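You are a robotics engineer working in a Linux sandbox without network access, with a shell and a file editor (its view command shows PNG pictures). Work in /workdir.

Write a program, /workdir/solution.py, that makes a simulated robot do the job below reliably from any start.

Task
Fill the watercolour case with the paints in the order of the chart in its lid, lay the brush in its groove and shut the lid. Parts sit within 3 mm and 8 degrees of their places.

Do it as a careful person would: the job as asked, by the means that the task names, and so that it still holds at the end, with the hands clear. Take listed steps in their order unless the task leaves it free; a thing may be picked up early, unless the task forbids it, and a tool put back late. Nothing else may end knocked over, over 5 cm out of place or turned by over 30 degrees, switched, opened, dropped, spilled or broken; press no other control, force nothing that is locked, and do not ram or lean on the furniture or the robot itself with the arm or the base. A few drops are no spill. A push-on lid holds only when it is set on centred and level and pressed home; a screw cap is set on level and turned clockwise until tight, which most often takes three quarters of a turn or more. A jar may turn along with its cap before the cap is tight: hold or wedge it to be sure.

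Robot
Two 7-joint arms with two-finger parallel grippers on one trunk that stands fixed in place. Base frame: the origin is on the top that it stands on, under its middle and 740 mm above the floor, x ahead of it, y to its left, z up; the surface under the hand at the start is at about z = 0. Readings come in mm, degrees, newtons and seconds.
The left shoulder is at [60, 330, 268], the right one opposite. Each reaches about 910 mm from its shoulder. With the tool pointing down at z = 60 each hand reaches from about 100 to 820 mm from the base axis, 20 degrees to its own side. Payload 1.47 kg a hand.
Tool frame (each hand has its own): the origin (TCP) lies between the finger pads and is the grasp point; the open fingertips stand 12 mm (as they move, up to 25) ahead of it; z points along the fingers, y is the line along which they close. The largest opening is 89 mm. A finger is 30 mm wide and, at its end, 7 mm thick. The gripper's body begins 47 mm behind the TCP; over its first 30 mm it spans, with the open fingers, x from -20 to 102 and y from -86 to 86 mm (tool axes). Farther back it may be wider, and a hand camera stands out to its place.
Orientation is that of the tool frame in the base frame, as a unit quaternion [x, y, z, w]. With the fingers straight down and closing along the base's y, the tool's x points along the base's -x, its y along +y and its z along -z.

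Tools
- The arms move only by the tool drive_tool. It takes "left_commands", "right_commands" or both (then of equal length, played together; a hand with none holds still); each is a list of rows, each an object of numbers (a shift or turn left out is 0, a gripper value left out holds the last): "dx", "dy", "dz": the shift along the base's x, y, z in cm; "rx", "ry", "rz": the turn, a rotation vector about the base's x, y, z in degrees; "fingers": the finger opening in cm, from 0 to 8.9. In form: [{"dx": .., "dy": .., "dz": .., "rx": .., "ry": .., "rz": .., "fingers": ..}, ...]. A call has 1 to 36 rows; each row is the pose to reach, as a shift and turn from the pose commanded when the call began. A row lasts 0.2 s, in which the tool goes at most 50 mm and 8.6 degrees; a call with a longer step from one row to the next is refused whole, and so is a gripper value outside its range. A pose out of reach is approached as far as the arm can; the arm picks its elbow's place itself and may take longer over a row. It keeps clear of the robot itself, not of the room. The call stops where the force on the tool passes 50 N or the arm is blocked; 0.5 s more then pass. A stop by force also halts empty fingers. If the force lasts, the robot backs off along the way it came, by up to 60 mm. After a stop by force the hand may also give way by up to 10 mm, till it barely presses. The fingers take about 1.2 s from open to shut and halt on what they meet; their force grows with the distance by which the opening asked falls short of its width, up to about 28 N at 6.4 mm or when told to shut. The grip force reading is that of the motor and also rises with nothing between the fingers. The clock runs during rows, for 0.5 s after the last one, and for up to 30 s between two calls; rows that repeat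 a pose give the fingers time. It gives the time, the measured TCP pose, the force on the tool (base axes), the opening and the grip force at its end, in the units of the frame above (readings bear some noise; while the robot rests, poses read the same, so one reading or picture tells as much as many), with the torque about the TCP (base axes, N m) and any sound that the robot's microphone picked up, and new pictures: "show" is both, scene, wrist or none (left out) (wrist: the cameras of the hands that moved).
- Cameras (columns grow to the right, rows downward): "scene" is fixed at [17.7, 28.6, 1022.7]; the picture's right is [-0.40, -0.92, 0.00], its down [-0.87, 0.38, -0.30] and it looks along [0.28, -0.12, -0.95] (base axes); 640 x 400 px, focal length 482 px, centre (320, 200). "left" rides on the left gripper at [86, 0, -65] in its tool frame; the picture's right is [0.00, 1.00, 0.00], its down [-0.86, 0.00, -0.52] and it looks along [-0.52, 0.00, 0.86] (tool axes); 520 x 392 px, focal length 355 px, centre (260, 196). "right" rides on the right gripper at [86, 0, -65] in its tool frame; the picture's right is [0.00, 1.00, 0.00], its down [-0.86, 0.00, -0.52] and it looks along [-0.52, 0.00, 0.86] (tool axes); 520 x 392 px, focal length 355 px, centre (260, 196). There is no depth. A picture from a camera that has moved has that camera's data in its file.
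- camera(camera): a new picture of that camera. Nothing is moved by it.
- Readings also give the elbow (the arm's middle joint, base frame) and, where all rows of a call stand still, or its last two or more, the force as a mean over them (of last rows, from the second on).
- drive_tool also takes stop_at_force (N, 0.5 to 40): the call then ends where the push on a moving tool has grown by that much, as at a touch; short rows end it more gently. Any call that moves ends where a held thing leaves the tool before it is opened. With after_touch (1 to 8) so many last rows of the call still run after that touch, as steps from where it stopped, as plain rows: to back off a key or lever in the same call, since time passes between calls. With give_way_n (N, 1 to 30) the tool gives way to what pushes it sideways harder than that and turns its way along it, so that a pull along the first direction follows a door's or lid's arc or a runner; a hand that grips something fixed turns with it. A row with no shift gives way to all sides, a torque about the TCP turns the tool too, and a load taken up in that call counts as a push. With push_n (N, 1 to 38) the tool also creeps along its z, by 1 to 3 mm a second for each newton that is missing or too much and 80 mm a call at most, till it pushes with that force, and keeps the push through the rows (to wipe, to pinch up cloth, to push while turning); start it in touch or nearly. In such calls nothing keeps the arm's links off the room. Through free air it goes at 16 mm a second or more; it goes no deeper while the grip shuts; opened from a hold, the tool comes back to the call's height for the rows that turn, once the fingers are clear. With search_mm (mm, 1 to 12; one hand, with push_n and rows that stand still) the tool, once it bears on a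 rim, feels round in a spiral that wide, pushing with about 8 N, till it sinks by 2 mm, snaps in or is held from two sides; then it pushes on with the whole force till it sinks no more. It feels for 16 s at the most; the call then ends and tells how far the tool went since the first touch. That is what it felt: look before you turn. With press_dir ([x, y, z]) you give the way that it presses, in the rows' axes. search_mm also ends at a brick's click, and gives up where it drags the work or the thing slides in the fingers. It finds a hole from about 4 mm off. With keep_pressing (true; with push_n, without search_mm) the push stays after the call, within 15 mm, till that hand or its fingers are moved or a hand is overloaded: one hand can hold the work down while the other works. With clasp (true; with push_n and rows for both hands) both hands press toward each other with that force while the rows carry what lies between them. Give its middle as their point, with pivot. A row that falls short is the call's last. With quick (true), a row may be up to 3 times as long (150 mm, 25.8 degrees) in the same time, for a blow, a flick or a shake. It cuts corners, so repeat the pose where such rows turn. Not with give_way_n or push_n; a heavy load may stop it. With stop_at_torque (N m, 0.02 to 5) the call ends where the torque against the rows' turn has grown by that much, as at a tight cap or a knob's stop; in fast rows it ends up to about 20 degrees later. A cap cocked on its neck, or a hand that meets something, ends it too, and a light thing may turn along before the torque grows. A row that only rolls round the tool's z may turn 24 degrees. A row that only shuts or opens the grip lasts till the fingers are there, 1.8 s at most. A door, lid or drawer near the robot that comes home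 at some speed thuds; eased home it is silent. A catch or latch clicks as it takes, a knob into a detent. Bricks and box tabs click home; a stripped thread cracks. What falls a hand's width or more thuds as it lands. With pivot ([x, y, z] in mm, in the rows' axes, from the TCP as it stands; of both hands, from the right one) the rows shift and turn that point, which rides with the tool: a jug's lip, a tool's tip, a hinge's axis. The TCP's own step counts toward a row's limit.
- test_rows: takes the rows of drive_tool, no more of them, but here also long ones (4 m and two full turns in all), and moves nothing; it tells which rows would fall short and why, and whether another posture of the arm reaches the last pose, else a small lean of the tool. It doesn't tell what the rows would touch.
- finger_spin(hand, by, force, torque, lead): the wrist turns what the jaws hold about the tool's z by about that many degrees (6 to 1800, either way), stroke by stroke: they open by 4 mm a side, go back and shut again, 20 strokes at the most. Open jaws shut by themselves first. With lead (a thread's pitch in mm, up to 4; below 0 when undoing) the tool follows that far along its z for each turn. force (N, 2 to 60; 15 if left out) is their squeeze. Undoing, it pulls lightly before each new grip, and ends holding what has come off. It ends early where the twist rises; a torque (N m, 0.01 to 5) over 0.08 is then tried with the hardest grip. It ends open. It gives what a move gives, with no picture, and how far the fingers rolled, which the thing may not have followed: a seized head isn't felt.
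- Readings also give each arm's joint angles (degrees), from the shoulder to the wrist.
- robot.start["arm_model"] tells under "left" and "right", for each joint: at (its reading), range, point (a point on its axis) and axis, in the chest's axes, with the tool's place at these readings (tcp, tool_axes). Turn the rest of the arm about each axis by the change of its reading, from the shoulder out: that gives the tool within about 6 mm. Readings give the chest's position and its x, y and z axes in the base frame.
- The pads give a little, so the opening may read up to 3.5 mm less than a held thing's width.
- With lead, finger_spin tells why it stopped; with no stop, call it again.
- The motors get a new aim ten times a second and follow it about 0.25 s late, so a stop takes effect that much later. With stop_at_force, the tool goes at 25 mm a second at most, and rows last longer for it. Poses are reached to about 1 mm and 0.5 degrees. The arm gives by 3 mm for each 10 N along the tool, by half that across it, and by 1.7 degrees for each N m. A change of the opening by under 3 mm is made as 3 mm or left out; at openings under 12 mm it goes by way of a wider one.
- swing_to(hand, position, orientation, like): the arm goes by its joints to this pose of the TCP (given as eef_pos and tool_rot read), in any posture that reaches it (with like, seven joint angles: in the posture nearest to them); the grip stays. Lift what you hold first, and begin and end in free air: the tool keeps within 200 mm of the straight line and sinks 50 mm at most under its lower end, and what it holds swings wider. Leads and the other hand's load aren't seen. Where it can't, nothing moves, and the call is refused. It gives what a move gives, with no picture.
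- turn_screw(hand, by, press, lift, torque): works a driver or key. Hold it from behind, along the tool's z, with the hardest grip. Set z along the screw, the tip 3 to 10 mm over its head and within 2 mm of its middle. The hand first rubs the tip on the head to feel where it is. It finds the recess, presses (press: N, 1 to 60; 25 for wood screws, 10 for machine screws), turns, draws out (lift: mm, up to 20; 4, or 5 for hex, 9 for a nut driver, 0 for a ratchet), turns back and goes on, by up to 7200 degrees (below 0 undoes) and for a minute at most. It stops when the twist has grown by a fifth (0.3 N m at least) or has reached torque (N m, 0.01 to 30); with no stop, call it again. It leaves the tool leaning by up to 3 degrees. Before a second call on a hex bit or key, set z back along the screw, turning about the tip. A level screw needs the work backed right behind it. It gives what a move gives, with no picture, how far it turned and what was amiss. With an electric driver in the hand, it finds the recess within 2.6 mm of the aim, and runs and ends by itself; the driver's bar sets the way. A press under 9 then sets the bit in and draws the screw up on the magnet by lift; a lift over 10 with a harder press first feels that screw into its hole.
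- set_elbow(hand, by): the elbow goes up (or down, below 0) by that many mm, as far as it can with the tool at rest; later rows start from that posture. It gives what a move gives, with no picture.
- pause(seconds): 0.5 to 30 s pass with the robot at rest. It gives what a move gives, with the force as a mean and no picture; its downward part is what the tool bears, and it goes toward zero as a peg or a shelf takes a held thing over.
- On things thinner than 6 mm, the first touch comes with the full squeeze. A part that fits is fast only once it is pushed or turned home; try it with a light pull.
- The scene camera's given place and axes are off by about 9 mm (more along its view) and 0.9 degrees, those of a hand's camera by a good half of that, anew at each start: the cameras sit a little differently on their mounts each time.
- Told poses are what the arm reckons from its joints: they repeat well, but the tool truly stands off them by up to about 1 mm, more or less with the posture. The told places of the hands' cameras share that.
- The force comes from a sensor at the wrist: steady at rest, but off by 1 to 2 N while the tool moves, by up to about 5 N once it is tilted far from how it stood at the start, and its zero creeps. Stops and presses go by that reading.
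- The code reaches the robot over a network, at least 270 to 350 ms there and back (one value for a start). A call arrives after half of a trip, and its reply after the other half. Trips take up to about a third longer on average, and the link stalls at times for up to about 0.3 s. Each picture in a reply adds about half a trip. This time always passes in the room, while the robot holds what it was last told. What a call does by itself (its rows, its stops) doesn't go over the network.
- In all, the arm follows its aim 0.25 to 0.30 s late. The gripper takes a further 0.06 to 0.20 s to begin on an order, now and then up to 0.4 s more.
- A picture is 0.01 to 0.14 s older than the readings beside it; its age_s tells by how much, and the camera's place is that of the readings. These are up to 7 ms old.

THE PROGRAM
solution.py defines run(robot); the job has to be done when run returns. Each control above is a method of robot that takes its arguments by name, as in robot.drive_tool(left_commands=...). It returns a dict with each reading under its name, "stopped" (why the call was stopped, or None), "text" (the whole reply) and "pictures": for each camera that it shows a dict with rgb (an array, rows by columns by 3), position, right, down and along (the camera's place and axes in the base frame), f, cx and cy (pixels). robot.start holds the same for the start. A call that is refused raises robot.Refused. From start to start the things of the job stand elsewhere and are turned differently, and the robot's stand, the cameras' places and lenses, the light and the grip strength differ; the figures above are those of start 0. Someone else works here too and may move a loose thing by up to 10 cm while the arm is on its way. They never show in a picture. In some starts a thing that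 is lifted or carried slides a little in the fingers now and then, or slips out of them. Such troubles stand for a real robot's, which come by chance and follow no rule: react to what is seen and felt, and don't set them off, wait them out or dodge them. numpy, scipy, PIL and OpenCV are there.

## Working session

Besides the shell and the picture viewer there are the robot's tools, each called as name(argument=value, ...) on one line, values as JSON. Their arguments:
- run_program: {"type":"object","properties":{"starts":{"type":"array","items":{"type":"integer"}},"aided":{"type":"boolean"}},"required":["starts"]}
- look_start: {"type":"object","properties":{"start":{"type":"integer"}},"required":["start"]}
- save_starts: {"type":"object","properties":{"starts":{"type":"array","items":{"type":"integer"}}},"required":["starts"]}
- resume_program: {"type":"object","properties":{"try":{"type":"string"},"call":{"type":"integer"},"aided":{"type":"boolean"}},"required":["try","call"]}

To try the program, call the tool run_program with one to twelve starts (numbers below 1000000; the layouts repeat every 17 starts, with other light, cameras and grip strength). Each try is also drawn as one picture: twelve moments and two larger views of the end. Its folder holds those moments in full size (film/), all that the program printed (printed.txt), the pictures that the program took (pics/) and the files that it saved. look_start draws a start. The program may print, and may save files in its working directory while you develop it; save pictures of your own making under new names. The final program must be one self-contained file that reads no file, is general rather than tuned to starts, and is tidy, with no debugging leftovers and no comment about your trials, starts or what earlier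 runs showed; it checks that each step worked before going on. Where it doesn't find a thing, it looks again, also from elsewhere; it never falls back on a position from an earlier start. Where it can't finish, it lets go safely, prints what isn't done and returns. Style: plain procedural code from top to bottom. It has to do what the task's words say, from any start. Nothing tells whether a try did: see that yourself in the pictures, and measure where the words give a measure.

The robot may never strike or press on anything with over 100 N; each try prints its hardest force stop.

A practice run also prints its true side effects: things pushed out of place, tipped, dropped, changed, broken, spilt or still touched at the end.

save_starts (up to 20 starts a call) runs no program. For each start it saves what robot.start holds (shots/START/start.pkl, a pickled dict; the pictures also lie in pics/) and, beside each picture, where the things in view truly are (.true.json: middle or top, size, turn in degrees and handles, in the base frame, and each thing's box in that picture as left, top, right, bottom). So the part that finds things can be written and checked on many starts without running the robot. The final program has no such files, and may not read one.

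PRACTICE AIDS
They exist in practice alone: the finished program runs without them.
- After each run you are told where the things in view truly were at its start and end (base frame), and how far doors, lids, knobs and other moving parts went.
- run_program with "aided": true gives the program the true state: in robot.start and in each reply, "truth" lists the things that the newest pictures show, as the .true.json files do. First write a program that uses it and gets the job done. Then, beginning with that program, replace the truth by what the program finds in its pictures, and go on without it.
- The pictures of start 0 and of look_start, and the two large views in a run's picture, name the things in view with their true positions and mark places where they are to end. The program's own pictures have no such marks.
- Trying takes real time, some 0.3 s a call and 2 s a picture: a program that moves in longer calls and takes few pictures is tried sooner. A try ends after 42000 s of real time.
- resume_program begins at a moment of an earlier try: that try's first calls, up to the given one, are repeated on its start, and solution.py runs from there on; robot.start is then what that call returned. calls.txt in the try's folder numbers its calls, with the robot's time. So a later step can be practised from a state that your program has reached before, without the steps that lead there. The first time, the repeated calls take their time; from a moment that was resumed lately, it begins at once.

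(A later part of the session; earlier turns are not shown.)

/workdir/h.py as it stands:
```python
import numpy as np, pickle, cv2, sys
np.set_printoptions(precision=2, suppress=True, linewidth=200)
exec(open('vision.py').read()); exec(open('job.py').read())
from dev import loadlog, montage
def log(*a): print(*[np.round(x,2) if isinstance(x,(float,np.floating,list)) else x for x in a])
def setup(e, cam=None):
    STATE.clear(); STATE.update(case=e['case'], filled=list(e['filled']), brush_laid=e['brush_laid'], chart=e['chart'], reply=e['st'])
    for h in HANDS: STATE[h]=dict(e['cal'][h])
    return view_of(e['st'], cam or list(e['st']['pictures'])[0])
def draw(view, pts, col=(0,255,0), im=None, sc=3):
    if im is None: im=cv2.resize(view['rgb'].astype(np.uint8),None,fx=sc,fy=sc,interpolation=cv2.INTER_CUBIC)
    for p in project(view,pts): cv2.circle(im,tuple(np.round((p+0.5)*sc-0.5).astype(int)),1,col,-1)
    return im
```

```bash
cd /workdir; ls; wc -l vision.py job.py devtail.py h.py; cat job.py
```

```text
b.sh
dev.py
devtail.py
exp.py
exp_head.py
h.py
job.py
job_v1.py
mont.py
pics
runs
shots
solution.py
start0
t1.py
t10.py
t11.py
t12.py
t2.py
t3.py
t4.py
t5.py
t6.py
t7.py
t8.py
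t9.py
v
vision.py
vision_v1.py
  575 vision.py
  713 job.py
   41 devtail.py
   13 h.py
 1342 total


# ---------------------------------------------------------------- moving

def heading_and_lean(hand, axes):
    """A tool's heading, counted so that turning between two never crosses the wrist's stop, and its lean."""
    least = -245 if hand == "left" else -195
    across = axes[:, 1]
    angle = (heading(across) + 90 - least) % 360 + least
    return angle, turn(-Z * angle) @ axes


def steps_through(hand, start, poses, stride):
    """Poses from start through the given ones, close enough together to be rows."""
    steps = []
    for goal in poses:
        (a, lean_a), (b, lean_b) = heading_and_lean(hand, start[1]), heading_and_lean(hand, goal[1])
        tilt = turn_of(lean_b @ lean_a.T)
        count = max(1, np.linalg.norm(goal[0] - start[0]) / stride, (abs(b - a) + np.linalg.norm(tilt)) / 7.5)
        for f in np.linspace(0, 1, int(np.ceil(count)) + 1)[1:]:
            steps.append((start[0] + f * (goal[0] - start[0]), turn(Z * (a + f * (b - a))) @ turn(f * tilt) @ lean_a))
        start = goal
    return steps


def row_for(start, pose, opening=None):
    shift, spin = (pose[0] - start[0]) / 10, turn_of(pose[1] @ start[1].T)
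    row = dict(zip(("dx", "dy", "dz", "rx", "ry", "rz"), map(float, np.r_[shift, spin])))
    return row if opening is None else dict(row, fingers=float(opening) / 10)


def tool_now(hand):
    return tool_pose(STATE["reply"], hand)


def opening_now(hand):
    return STATE["reply"][hand + "_width"]


def holds(hand):
    """Whether the fingers are shut on a thing as wide as the one that they took."""
    width = STATE[hand]["load"]
    return bool(width) and -4 < opening_now(hand) - width < 2 and STATE["reply"][hand + "_grip_force"] > 8


def drive(hand, steps, openings, show=False, **options):
    """Play the steps as rows. True if the hand got to the last one."""
    todo = list(zip(steps, openings))
    while todo:
        start, count = STATE[hand]["aim"], 1
        while count < min(36, len(todo)) and gap_between(start, todo[count][0])[1] < 150:
            count += 1
        part, todo = todo[:count], todo[count:]
        if show and not todo:
            options["show"] = "wrist"
        rows = [row_for(start, pose, opening) for pose, opening in part]
        STATE["reply"] = reply = STATE["robot"].drive_tool(**{hand + "_commands": rows}, **options)
        goal, now = part[-1][0], tool_now(hand)
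        distance, angle = gap_between(goal, now)
        if reply["stopped"] or distance > 4 or angle > 2.5 or "push_n" in options:
            STATE[hand]["aim"] = now
            return False
        free = np.linalg.norm(reply[hand + "_force"]) < 2
        STATE[hand]["aim"] = nudge(goal, 0.3 * free * np.r_[now[0] - goal[0], turn_of(now[1] @ goal[1].T)])
    return True


def move(hand, *poses, opening=None, stride=30.0, show=False, **options):
    steps = steps_through(hand, STATE[hand]["aim"], poses, stride)
    steps += steps[-1:] * show
    return drive(hand, steps, [opening] * len(steps), show, **options)


def feel_to(hand, pose, force, stride=4.0, opening=None):
    """Go slowly toward a pose and stop at a touch. Gives the distance that is left."""
    move(hand, pose, opening=opening, stride=stride, stop_at_force=force)
    return gap_between(tool_now(hand), pose)[0]


def lift(hand, by, show=False):
    move(hand, raised(STATE[hand]["aim"], by), show=show)


def grip_shut(hand, width):
    """Shut the fingers on a thing of that width. True if they hold it."""
    drive(hand, [STATE[hand]["aim"]], [max(width - 8, 0)])
    STATE[hand]["load"] = width
    return holds(hand)


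def grip_open(hand, opening):
    drive(hand, [STATE[hand]["aim"]], [opening])
    STATE[hand]["load"] = None


def hand_view(hand):
    """The picture that came with the last move, or else a new one."""
    reply = STATE["reply"]
    if hand not in (reply.get("pictures") or {}):
        reply = dict(reply, pictures=STATE["robot"].camera(camera=hand)["pictures"])
    return view_of(reply, hand)


def can_reach(hand, *poses):
    start = STATE[hand]["aim"]
    steps = steps_through(hand, start, poses, 45.0)
    steps = steps[::-1][::len(steps) // 36 + 1][::-1]
    text = STATE["robot"].test_rows(**{hand + "_commands": [row_for(start, pose) for pose in steps]})["text"]
    log("test_rows", text)
    return "would fall short" not in text


def hand_points(opening):
    """Points on the outside of the fingers, their links, the gripper's body and the camera, in the tool frame."""
    half, tip = opening / 2, tip_reach(opening)
    blocks = [((-15, 0, 15), (-half - 8, 0, half + 8), (tip + 10, tip)),
              ((-15, 15), (-half - 15, half + 15), (tip - 15, tip - 35)),
              ((-12, 12), (-55 - 0.7 * half, 55 + 0.7 * half), (tip - 62, tip - 76)),
              ((-22, 10, 40), (-52, -26, 0, 26, 52), (-47, -75)),
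              ((-40, 0, 40), (-50, 0, 50), (-105, -140, -200)),
              ((55, 70, 86, 102), (-17, 0, 17), (-47, -65, -85))]
    if opening < 15:
        blocks.append((range(-60, 91, 15), (0,), (BRUSH_GRIP,)))
    return np.array([(x, y, z) for xs, ys, zs in blocks for x in xs for y in ys for z in zs], float)


def clears_lid(poses, opening, margin=6.0):
    lid, low, high = lid_box(STATE["case"], margin)
    points = to_local(lid, np.concatenate([to_base(pose, hand_points(opening)) for pose in poses]))
    return not ((points > low) & (points < high)).all(1).any()


def route(hand, goal, height, opening):
    """Waypoints to a pose: up, across at that height at least, and down; round or over the lid if it is in the way."""
    start, case = STATE[hand]["aim"], STATE["case"]
    height = max(height, min(start[0][2], goal[0][2]))

    def in_front(pose):
        x, y, z = to_local(case, pose[0])
        return to_base(case, (x, min(y, -5), z)), pose[1]

    for z, detour in ((height, False), (height, True), (max(height, 175), False)):
        a, b = at_height(start, max(z, start[0][2])), at_height(goal, max(z, goal[0][2]))
        way = [a, in_front(a), in_front(b), b] if detour else [a, b]
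        if clears_lid(steps_through(hand, a, way[1:], 10.0), max(opening, opening_now(hand))):
            break
    way = [start] + way + [goal]
    return [b for a, b in zip(way, way[1:]) if b is goal or sum(gap_between(a, b)) > 1]


def travel(hand, goal, height, opening=None, show=False):
    """Go to a pose in free air, changing the arm's posture if need be. True if the hand got there."""
    STATE[hand]["parked"] = False
    if not STATE[OTHER[hand]]["parked"]:
        park(OTHER[hand])
    if move(hand, *route(hand, goal, height, opening or 0), opening=opening, show=show):
        return True
    if STATE["reply"]["stopped"]:
        return False
    above = at_height(goal, max(goal[0][2], 230))
    lift(hand, max(230 - tool_now(hand)[0][2], 0))
    try:
        STATE["reply"] = STATE["robot"].swing_to(hand=hand, position=above[0].tolist(), like=STATE[hand]["posture"],
                                                 orientation=Rotation.from_matrix(above[1]).as_quat().tolist())
    except STATE["robot"].Refused as refusal:
        log("swing refused", refusal)
        return False
    STATE[hand]["aim"] = tool_now(hand)
    return move(hand, goal, opening=opening, show=show)


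def pointing_down(point, angle, lean=0.0):
    """A tool pose with the camera toward that heading; leaning lifts the camera, so it looks more steeply down."""
    return np.array(point, float), turn(Z * angle) @ turn(-Y * lean) @ POINT_DOWN


def park(hand):
    """Take a hand to its own side, out of the other's way."""
    STATE[hand]["parked"] = True
    spot = STATE["case"][0] + [30, 300 * SIDE[hand], 0]
    move(hand, *route(hand, at_height(pointing_down(spot, -90), 230), 150, 0))


def look_at(hand, point, angle=-180.0, distance=290.0, lean=12.0):
    """A view with that point in its middle, or None if the hand cannot get there."""
    axes = pointing_down(point, angle, lean)[1]
    origin = point - distance * (axes @ MOUNT[1])[:, 2] - axes @ MOUNT[0]
    arrived = travel(hand, (origin, axes), 170, opening=None if holds(hand) else 89, show=True)
    return hand_view(hand) if arrived else None


def hands_for(point):
    return HANDS if point[1] > STATE["case"][0][1] else HANDS[::-1]


def tool_for(pose, grip):
    """Where the tool must be for a thing that it holds at grip to be at pose."""
    axes = pose[1] @ grip[1].T
    return pose[0] - axes @ grip[0], axes


def grip_on(hand, pose, axis):
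    """A thing's pose in the hand, once the fingers have centred it and squared that axis to them."""
    origin, axes = relative(tool_now(hand), pose)
    across = axes[:, axis] * np.sign(axes[1, axis])
    return origin * [1, 0, 1], Rotation.align_vectors([Y], [across])[0].as_matrix() @ axes


def give_up(reason):
    raise RuntimeError(reason)


# ---------------------------------------------------------------- finding things

def search_case(hand):
    """Look for the case with the scene camera, then from above with a hand. Sets its rough pose."""
    score, pose = spot_case(view_of(STATE["robot"].camera(camera="scene"), "scene"))
    log("scene case", score, pose[0])
    spots = [pose[0]] if score > 0.4 else []
    spots += [np.array([x, y, TRAY_TOP]) for x in (330, 230) for y in (0, 200 * SIDE[hand], -200 * SIDE[hand])]
    for spot in spots:
        STATE["case"] = spot, turn(Z * -90)
        view = look_at(hand, spot, distance=380)
        score, pose = spot_case(view) if view else (0, None)
        log("hand case", score, pose and pose[0])
        if score > 0.55:
            STATE["case"] = fit_pose([view], case_edges, pose, [9, 9, 1e-3, 1e-3, 1e-3, 3], (5, 3))[0]
            return
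    give_up("the case was not found")


def study_case(hand):
    """View the case from several sides to calibrate the hand's camera; gives the view that faces the chart."""
    for _ in range(3):
        case, views = STATE["case"], []
        along = heading(case[1][:, 0])
        facing = max(along - 90, -180)
        for point, angle, lean in (((0, -60, 175), facing, 0), ((0, -20, 175), facing, 20),
                                   ((70, -10, 195), along, 0), ((20, -20, 135), along, 0)):
            if travel(hand, pointing_down(to_base(case, point), angle, lean), 160, opening=89, show=True):
                views.append(hand_view(hand))
        score, pose = spot_case(views[0]) if len(views) > 2 else (0, None)
        if score > 0.55 and apart(pose, case) < 25:
            STATE[hand]["mount"] = MOUNT
            pose = calibrate(hand, views, pose)
            shares = [fit_pose([view], case_edges, pose, [0.5, 0.5, 0.5, 0.1, 0.1, 0.2], (2,))[1] for view in views]
            log("calibrated", hand, pose[0], heading(pose[1][:, 0]), STATE[hand]["mount"][0], shares)
            if min(shares) > 0.6:
                STATE["case"], STATE[hand]["posture"] = pose, list(STATE["reply"][hand + "_joint angles"])
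                note_white(views[0], pose)
                return views[0]
        search_case(hand)
    give_up("the case could not be measured")


def track_case(view):
    """The case's pose in this view if it is about where it was, else None."""
    for reaches in ((4, 2), (14, 8, 4, 2)):
        pose, share, count = fit_pose([view], case_edges, STATE["case"], [5, 5, 1, 0.15, 0.15, 3], reaches)
        log("case fit", pose[0] - STATE["case"][0], share, count)
        if share > 0.6 and count > 25:
            STATE["case"] = np.r_[pose[0][:2], TRAY_TOP], turn(Z * heading(pose[1][:, 0]))
            return pose[0], STATE["case"][1]
    return None


def view_case(hand, angle=-180.0):
    """Look at the case afresh from above, wherever it stands now; gives the view."""
    for _ in range(3):
        view = look_at(hand, STATE["case"][0], angle, distance=260)
        if view:
            score, pose = spot_case(view)
            log("view case", score, pose[0])
            if score > 0.45 and apart(pose, STATE["case"]) > 8:
                STATE["case"] = pose
            if track_case(view):
                return view
        search_case(hand)
    give_up("the case was lost")


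def views_round(near=None, aslant=False):
    """Views of the table all round the case, those about a point first; aslant, the things' sides show too."""
    middle = STATE["case"][0]
    spots = [middle + [x, y, 0] for x, ys in ((40, (255, -255)), (0, (0,)), (-90, (200, -200)), (130, (200, -200)),
                                              (20, (390, -390)), (-110, (0,))) for y in ys]
    steep, slanted = [((-180, -90), 12)], [((-90,), -8), ((90,), -8), ((-180,), -8)] * aslant
    looks = []
    if near is not None:
        spots.sort(key=lambda spot: np.linalg.norm(spot - near))
        looks = [(np.r_[near[:2], TRAY_TOP], way) for way in steep + slanted]
    looks += [(spot, way) for way in steep + slanted[:2] for spot in spots]
    for spot, (angles, lean) in looks:
        for hand, angle in [(hand, angle) for angle in angles for hand in hands_for(spot)]:
            view = look_at(hand, spot, angle, lean=lean)
            if view:
                yield view
                break


def survey():
    """Note where the paint for each swatch lies, as far as it is seen. Gives the brush's pose if that is seen."""
    paints, brush, chart = [], None, STATE["chart"]
    for count, view in enumerate(views_round(), 1):
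        for paint in spot_paints(view, STATE["case"]):
            others = [p for p in paints if apart(p["pose"], paint["pose"]) > 16]
            if all(p["worth"] < paint["worth"] for p in paints if apart(p["pose"], paint["pose"]) <= 16):
                paints = others + [paint]
        brush = brush or spot_brush(view, STATE["case"])
        gaps = np.array([[colour_gap(p["colour"], swatch) for p in paints] for swatch in chart]).reshape(len(chart), -1)
        pairs = zip(*linear_sum_assignment(np.minimum(gaps, MATCH + 1)))
        STATE["places"] = {k: paints[j]["pose"] for k, j in pairs if gaps[k, j] < MATCH}
        log("survey", [(p["pose"][0].round(), p["colour"].round(2)) for p in paints], "\n", gaps.round(1), brush and brush[0])
        if count >= 2 and len(STATE["places"]) == len(chart):
            break
    return brush


def paint_in(view, k):
    """The pose of the paint in this view that goes with swatch k, or None."""
    best = MATCH, None
    for paint in spot_paints(view, STATE["case"], STATE["chart"][k]):
        pose, gaps = paint["pose"], [colour_gap(paint["colour"], swatch) for swatch in STATE["chart"]]
        log("seen", k, pose[0], pose[1][2], paint["colour"], np.round(gaps, 1), paint["worth"])
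        x, y, z = to_local(STATE["case"], pose[0])
        if any(np.hypot(*(WELLS[j, :2] - (x, y))) < 7 and z < 12 for j in STATE["filled"]):
< truncated lines 362-414 >
...ing(grasp[1][:, 0])), -X * 40)
        if travel(hand, first, 110, opening=60, show=True):
            break
    else:
        give_up("paint %d lies out of reach" % (k + 1))
    views = [hand_view(hand)]
    seen = paint_in(views[0], k) or pose
    if apart(seen, pose) > 15 or seen[1][:, 2] @ pose[1][:, 2] < 0.5:
        return None, seen
    axis, grasp = like_grasp(seen, grasp)
    move(hand, moved(grasp, -Z * 32), opening=PAINT[axis] + 12, show=True)
    views.append(hand_view(hand))
    lean = 1.5 if np.abs(seen[1][2]).max() > 0.997 else 10
    pose, share, _ = fit_pose(views, paint_edges(swatch), seen, [5, 5, 6, lean, lean, 3], (8, 4, 2))
    log("pick fit", pose[0], heading(pose[1][:, 0]), pose[1][2], share, likeness(views[1], pose, swatch))
    if share < 0.6 or likeness(views[1], pose, swatch) < 0.06:
        return None, paint_in(views[1], k)
    axis, grasp = like_grasp(pose, grasp)
    move(hand, moved(grasp, -Z * 14))
    left = feel_to(hand, grasp, 5)
    log("pick left", left)
    if left < 3.5 and grip_shut(hand, PAINT[axis]):
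        return hand, grip_on(hand, pose, axis)
    grip_open(hand, PAINT[axis] + 12)
    lift(hand, 45)
    return None, None


def swing_of(grip):
    """How far the hand must lean for the paint in it to be upright."""
    up = grip[1][:, 2]
    return (np.degrees(np.arctan2(up[0], -up[2])) + 135) % 360 - 135 if abs(up[1]) < 0.5 else 0.0


def fits_well(grip):
    """Whether a paint held like this can go into a well: by its ends, and about upright."""
    return abs(grip[1][1, 1]) > 0.9 and abs(swing_of(grip)) < 18


def measure_grip(view, swatch, grip):
    """Where the held paint sits between the fingers; it may have slid or swung since it was taken."""
    tool = view["tool"]
    for slides, swings in (([0], [0]), (np.arange(-8, 8.1, 2), np.arange(-50, 51, 10))):
        guesses = [compose(tool, nudge(grip, np.array([x, 0, z, 0, swing, 0])))
                   for x in slides for z in slides for swing in swings]
        for guess in sorted(guesses, key=lambda pose: -likeness(view, pose, swatch))[:4]:
            pose, share, count = fit_pose([view], paint_edges(swatch, "held"), guess, [3, 1, 3, 0.2, 8, 0.3],
                                          (5, 3, 2), tool[1], halo=0.05)
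            g = relative(tool, pose)
            log("grip", g[0], turn_of(g[1] @ POINT_DOWN), share, count)
            if share > 0.85 and count > 45 and likeness(view, pose, swatch) > 0.05:
                return relative(tool, pose)
    return None


def set_down(hand, lean):
    """Put what the hand holds on a bare place, with the hand leaning that far."""
    near = STATE["case"][0] + [30, 260 * SIDE[hand], 0]
    view = look_at(hand, near, distance=240) or look_at(hand, near, -90, distance=240)
    if view and holds(hand):
        spot = bare_spot(view, near)
        log("SET DOWN", spot, lean)
        for angle in np.array([-90, -60, -120, -30]) * SIDE[hand] if lean > 20 else (-90, -135):
            low = moved(pointing_down(np.r_[spot[:2], 3], angle, lean), -Z * PAINT_GRIP)
            if can_reach(hand, raised(low, 90), low) and travel(hand, raised(low, 40), 130):
                feel_to(hand, low, 3)
                break
    if holds(hand) and tool_now(hand)[0][2] > 60:
        feel_to(hand, at_height(STATE[hand]["aim"], 20), 3, stride=5)
    grip_open(hand, opening_now(hand) + 14)
    move(hand, moved(STATE[hand]["aim"], -Z * 25), raised(moved(STATE[hand]["aim"], -Z * 25), 50))


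def paint_sits(views, k, case):
    """Whether the views show the paint for swatch k down in its well."""
    swatch, seat = STATE["chart"][k], compose(case, PAINT_SEATS[k])
    spread = [3, 3, 0.3, 0.5, 0.5, 4] if len(views) == 1 else [3, 3, 3, 6, 6, 4]
    pose, share, _ = fit_pose(views, paint_edges(swatch, "seated"), seat, spread, (5, 3, 2))
    offset, angle = relative(seat, pose)[0], gap_between(seat, pose)[1]
    gap = min(colour_gap(colour_of(view, pose), swatch) for view in views)
    log("sits", k, offset, turn_of(relative(seat, pose)[1]), share, gap)
    return share > 0.7 and np.abs(offset).max() < 2.0 and angle < 6 and gap < MATCH + 0.5


def lower_into_well(hand, target, search):
    """Lower the held paint till it bears. True if it went to the bottom of the well."""
    move(hand, raised(target, 8))
    feel_to(hand, raised(target, -3), 5, stride=1.5)
    log("INSERT", to_local((target[0], STATE["case"][1]), tool_now(hand)[0]), STATE["reply"][hand + "_force"])
    if search and holds(hand) and tool_now(hand)[0][2] > target[0][2] + 1.5:
        drive(hand, [STATE[hand]["aim"]] * 2, [None] * 2, push_n=4, search_mm=2, press_dir=[0, 0, -1])
        log("SEARCH", to_local((target[0], STATE["case"][1]), tool_now(hand)[0]), STATE["reply"][hand + "_force"])
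    return tool_now(hand)[0][2] < target[0][2] + 1.5


def place_paint(hand, k, grip):
    """Set the held paint into well k. True if it is seen to sit there; else it is put down, or it has fallen."""
    swatch = STATE["chart"][k]
    if grip[1][0, 0] < 0:
        grip = grip[0], grip[1] @ turn(Z * 180)
    for attempt in range(7):
        if not fits_well(grip):
            break
        over = raised(tool_for(compose(STATE["case"], PAINT_SEATS[k]), grip), 18)
        if not travel(hand, over, 82, show=True) or not holds(hand):
            break
        view = hand_view(hand)
        measured, case = measure_grip(view, swatch, grip), track_case(view)
        if not measured:
            break
        grip = measured
        if not case:
            view_case(hand)
            continue
        target = tool_for(compose(case, PAINT_SEATS[k]), grip)
        if apart(target, over) < 8 and fits_well(grip) and lower_into_well(hand, target, attempt >= 2):
            grip_open(hand, 38)
            lift(hand, 45, show=True)
            view = hand_view(hand)
            STATE["filled"].add(k)
            if paint_sits([view], k, track_case(view) or case):
                return True
            STATE["filled"].discard(k)
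            return False
    if holds(hand):
        set_down(hand, np.clip(swing_of(grip), -20, 58))
    return False


def fill_well(k):
    pose, misses = STATE["places"].pop(k, None), 0
    near = compose(STATE["case"], PAINT_SEATS[k])[0]
    for _ in range(14):
        pose = pose or hunt(lambda view: paint_in(view, k), near, "paint %d" % (k + 1), aslant=True)
        hand, result = pick_paint(k, pose, misses)
        if not hand:
            near, pose, misses = pose[0], result, misses + (result is None)
        elif place_paint(hand, k, result):
            return
        else:
            near, pose, misses = to_base(tool_now(hand), Z * 45), None, 0
    give_up("paint %d could not be set in" % (k + 1))


# ---------------------------------------------------------------- the brush into its groove

def brush_grasp(pose):
    return pointing_down(to_base(pose, X * BRUSH_HOLD_X) + Z * BRUSH_GRIP, heading(pose[1][:, 0]))


def pick_brush(pose):
    """Take the brush by its handle. Gives the hand and the grip; or None and its pose if it is seen elsewhere."""
    for hand in hands_for(pose[0]):
        if travel(hand, moved(brush_grasp(pose), (25, 35, -100)), 110, opening=70, show=True):
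            break
    else:
        give_up("the brush lies out of reach")
    views = [hand_view(hand)]
    seen = spot_brush(views[0], STATE["case"]) or pose
    if apart(seen, pose) > 15 or gap_between(brush_grasp(seen), brush_grasp(pose))[1] > 25:
        return None, seen
    move(hand, moved(brush_grasp(seen), (10, -15, -45)), opening=60, show=True)
    views.append(hand_view(hand))
    pose, share, count = fit_pose(views, brush_edges, seen, [5, 5, 10, 1e-3, 4, 3], (14, 8, 4, 2), seen[1], halo=1.0)
    log("brush fit", pose[0], heading(pose[1][:, 0]), pose[1][2, 0] * 57.3, share, count)
    if share < 0.6:
        return None, None
    grasp = brush_grasp(pose)
    move(hand, raised(grasp, 16), opening=26)
    left = feel_to(hand, grasp, 5)
    log("brush left", left)
    if left < 3.5 and grip_shut(hand, 2 * BRUSH_RADIUS):
        return hand, grip_on(hand, pose, 1)
    grip_open(hand, 26)
    lift(hand, 45)
    return None, None


def measure_brush(view, grip):
    """Where the held brush sits between the fingers."""
    tool, best = view["tool"], (0.0, grip)
    for swing in (0, 8, -8, 16, -16, 26, -26):
        guess = compose(tool, compose((Z * BRUSH_GRIP, turn(Y * swing)), (grip[0] - Z * BRUSH_GRIP, grip[1])))
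        pose, share, count = fit_pose([view], brush_edges, guess, [6, 0.5, 1.5, 1e-3, 4, 0.3], (20, 12, 6, 3, 2),
                                      tool[1], halo=1.0)
        log("brush grip", relative(tool, pose)[0], turn_of(relative(tool, pose)[1] @ POINT_DOWN), share, count)
        best = max(best, (share, relative(tool, pose)), key=lambda fit: fit[0])
        if share > 0.55:
            break
    return best[1] if best[0] > 0.4 else grip


def brush_sits(views, case):
    """Whether the views show the brush down in its groove."""
    seat = compose(case, BRUSH_SEAT)
    spread = [5, 3, 0.3, 1e-3, 0.3, 2] if len(views) == 1 else [5, 3, 3, 1e-3, 3, 2]
    pose, share, _ = fit_pose(views, brush_edges, seat, spread, (8, 4, 2), seat[1], halo=1.0)
    offset = np.abs(relative(seat, pose)[0])
    log("brush sits", relative(seat, pose)[0], turn_of(relative(seat, pose)[1]), share)
    return share > 0.55 and (offset < [2.8, 2.0, 1.5]).all() and gap_between(seat, pose)[1] < 1.5


def place_brush(hand, grip):
    """Lay the held brush into its groove. True if it is seen to lie there."""
    for _ in range(4):
        over = raised(tool_for(compose(STATE["case"], BRUSH_SEAT), grip), 22)
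        if not travel(hand, over, 90, show=True) or not holds(hand):
            break
        view = hand_view(hand)
        grip, case = measure_brush(view, grip), track_case(view)
        if not case:
            view_case(hand)
            continue
        target = tool_for(compose(case, BRUSH_SEAT), grip)
        if apart(target, over) < 6 and gap_between(target, over)[1] < 4:
            move(hand, raised(target, 10))
            log("brush in", feel_to(hand, target, 3, stride=1.5))
            lift(hand, 0.7)
            grip_open(hand, 19)
            lift(hand, 45)
            STATE["brush_laid"] = True
            view = view_case(hand)
            STATE["brush_laid"] = brush_sits([view], STATE["case"])
            return STATE["brush_laid"]
    if holds(hand):
        set_down(hand, 0)
    return False


def lay_brush(pose):
    near = STATE["case"][0]
    for _ in range(10):
        pose = pose or hunt(lambda view: spot_brush(view, STATE["case"]), near, "the brush")
        hand, result = pick_brush(pose)
        if not hand:
            near, pose = pose[0], result
        elif place_brush(hand, result):
            return
        else:
            near, pose = tool_now(hand)[0], None
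    give_up("the brush could not be laid in")


def check_tray(hand):
    """Look at the filled tray from two sides, and set right whatever does not sit in its place."""
    for _ in range(3):
        views = [view_case(hand, angle) for angle in (-180, -90)]
        case = fit_pose(views, case_edges, STATE["case"], [2, 2, 1, 0.15, 0.15, 1], (3, 2))[0]
        amiss = [k for k in range(len(WELLS)) if not paint_sits(views, k, case)]
        STATE["brush_laid"] = brush_sits(views, case)
        if not amiss and STATE["brush_laid"]:
            return
        for k in amiss:
            STATE["filled"].discard(k)
            fill_well(k)
        if not STATE["brush_laid"]:
            lay_brush(None)
    give_up("not everything sits in its place")


# ---------------------------------------------------------------- the lid

def astride_lid(case, angle):
    """The tool pose and opening with one finger under the lid's free edge and the other loosely behind it."""
    lean = np.clip(90 - angle, -15, 35)
    slant = np.radians(abs(90 - angle - lean))
    opening = LID_THICKNESS / np.cos(slant) + 12 * np.tan(slant) + 9
    axes = case[1] @ turn(X * lean) @ POINT_DOWN
    edge = to_base(lid_pose(case, angle), (0, -LID_LENGTH - 1, 0))
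    slack, depth = np.interp(angle, [40, 90], [0.5, 4]), np.interp(angle, [10, 60], [10, 14])
    return (edge - axes @ [0, opening / 2 - slack, tip_reach(opening) - depth], axes), opening


def ease_lid_down(hand):
    """Draw the lid forward and lower it on a finger, then slip the finger out."""
    poses, openings = zip(*[astride_lid(STATE["case"], angle) for angle in np.linspace(LID_OPEN, 9, 36)])
    if not travel(hand, moved(poses[0], -Z * 35), 170, opening=openings[0] + 10):
        return
    can_reach(hand, *poses[::5])
    if feel_to(hand, poses[0], 4, opening=openings[0] + 6) < 4:
        log("arc", drive(hand, poses, openings, stop_at_force=20), STATE["reply"][hand + "_force"])
        move(hand, moved(STATE[hand]["aim"], Y * 10), stride=1.0)
    back = moved(STATE[hand]["aim"], -Z * 40)
    move(hand, back, raised(back, 25))


def press_lid(hand):
    """Press on the lid's top. True if it stands at the height of a shut lid."""
    case = STATE["case"]
    top = pointing_down(to_base(case, (0, -28, LID_THICKNESS + tip_reach(20))), heading(case[1][:, 0]))
    travel(hand, raised(top, 25), 100, opening=20)
    feel_to(hand, raised(top, -12), 8, stride=2.5)
    height = tool_now(hand)[0][2] - top[0][2]
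    log("lid top", height, STATE["reply"][hand + "_force"])
    lift(hand, 60, show=True)
    return -9 < height < 1


# ---------------------------------------------------------------- the job

def left_to_do():
    things = ["paint %d" % (k + 1) for k in range(len(WELLS)) if k not in STATE["filled"]]
    return ", ".join(things + ["the brush"] * (not STATE["brush_laid"]) + ["the lid"])


def run(robot):
    STATE.clear()
    STATE.update(robot=robot, reply=robot.start, filled=set(), brush_laid=False)
    for hand in HANDS:
        STATE[hand] = {"mount": MOUNT, "white": np.ones(3, np.float32), "aim": tool_now(hand), "parked": True,
                       "posture": list(robot.start[hand + "_joint angles"]), "load": None}
    try:
        search_case("left")
        charts = [read_chart(study_case(hand), STATE["case"]) for hand in HANDS]
        STATE["chart"] = np.mean(charts, 0)
        log("chart", STATE["chart"].T)
        brush = survey()
        for k in range(len(WELLS)):
            fill_well(k)
        lay_brush(brush)
        far_hand = "left" if STATE["case"][0][1] < 0 else "right"  # the nearer arm cannot fold up enough
        check_tray(far_hand)
        for hand in (far_hand, far_hand, OTHER[far_hand]):
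            ease_lid_down(hand)
            if press_lid(hand):
                break
            view_case(hand)
        else:
            give_up("the lid would not shut")
    except (RuntimeError, robot.Refused) as trouble:
        print("Stopped: %s. Not done: %s." % (trouble, left_to_do()))
    for hand in HANDS:
        if holds(hand):
            set_down(hand, 0)
        park(hand)
```

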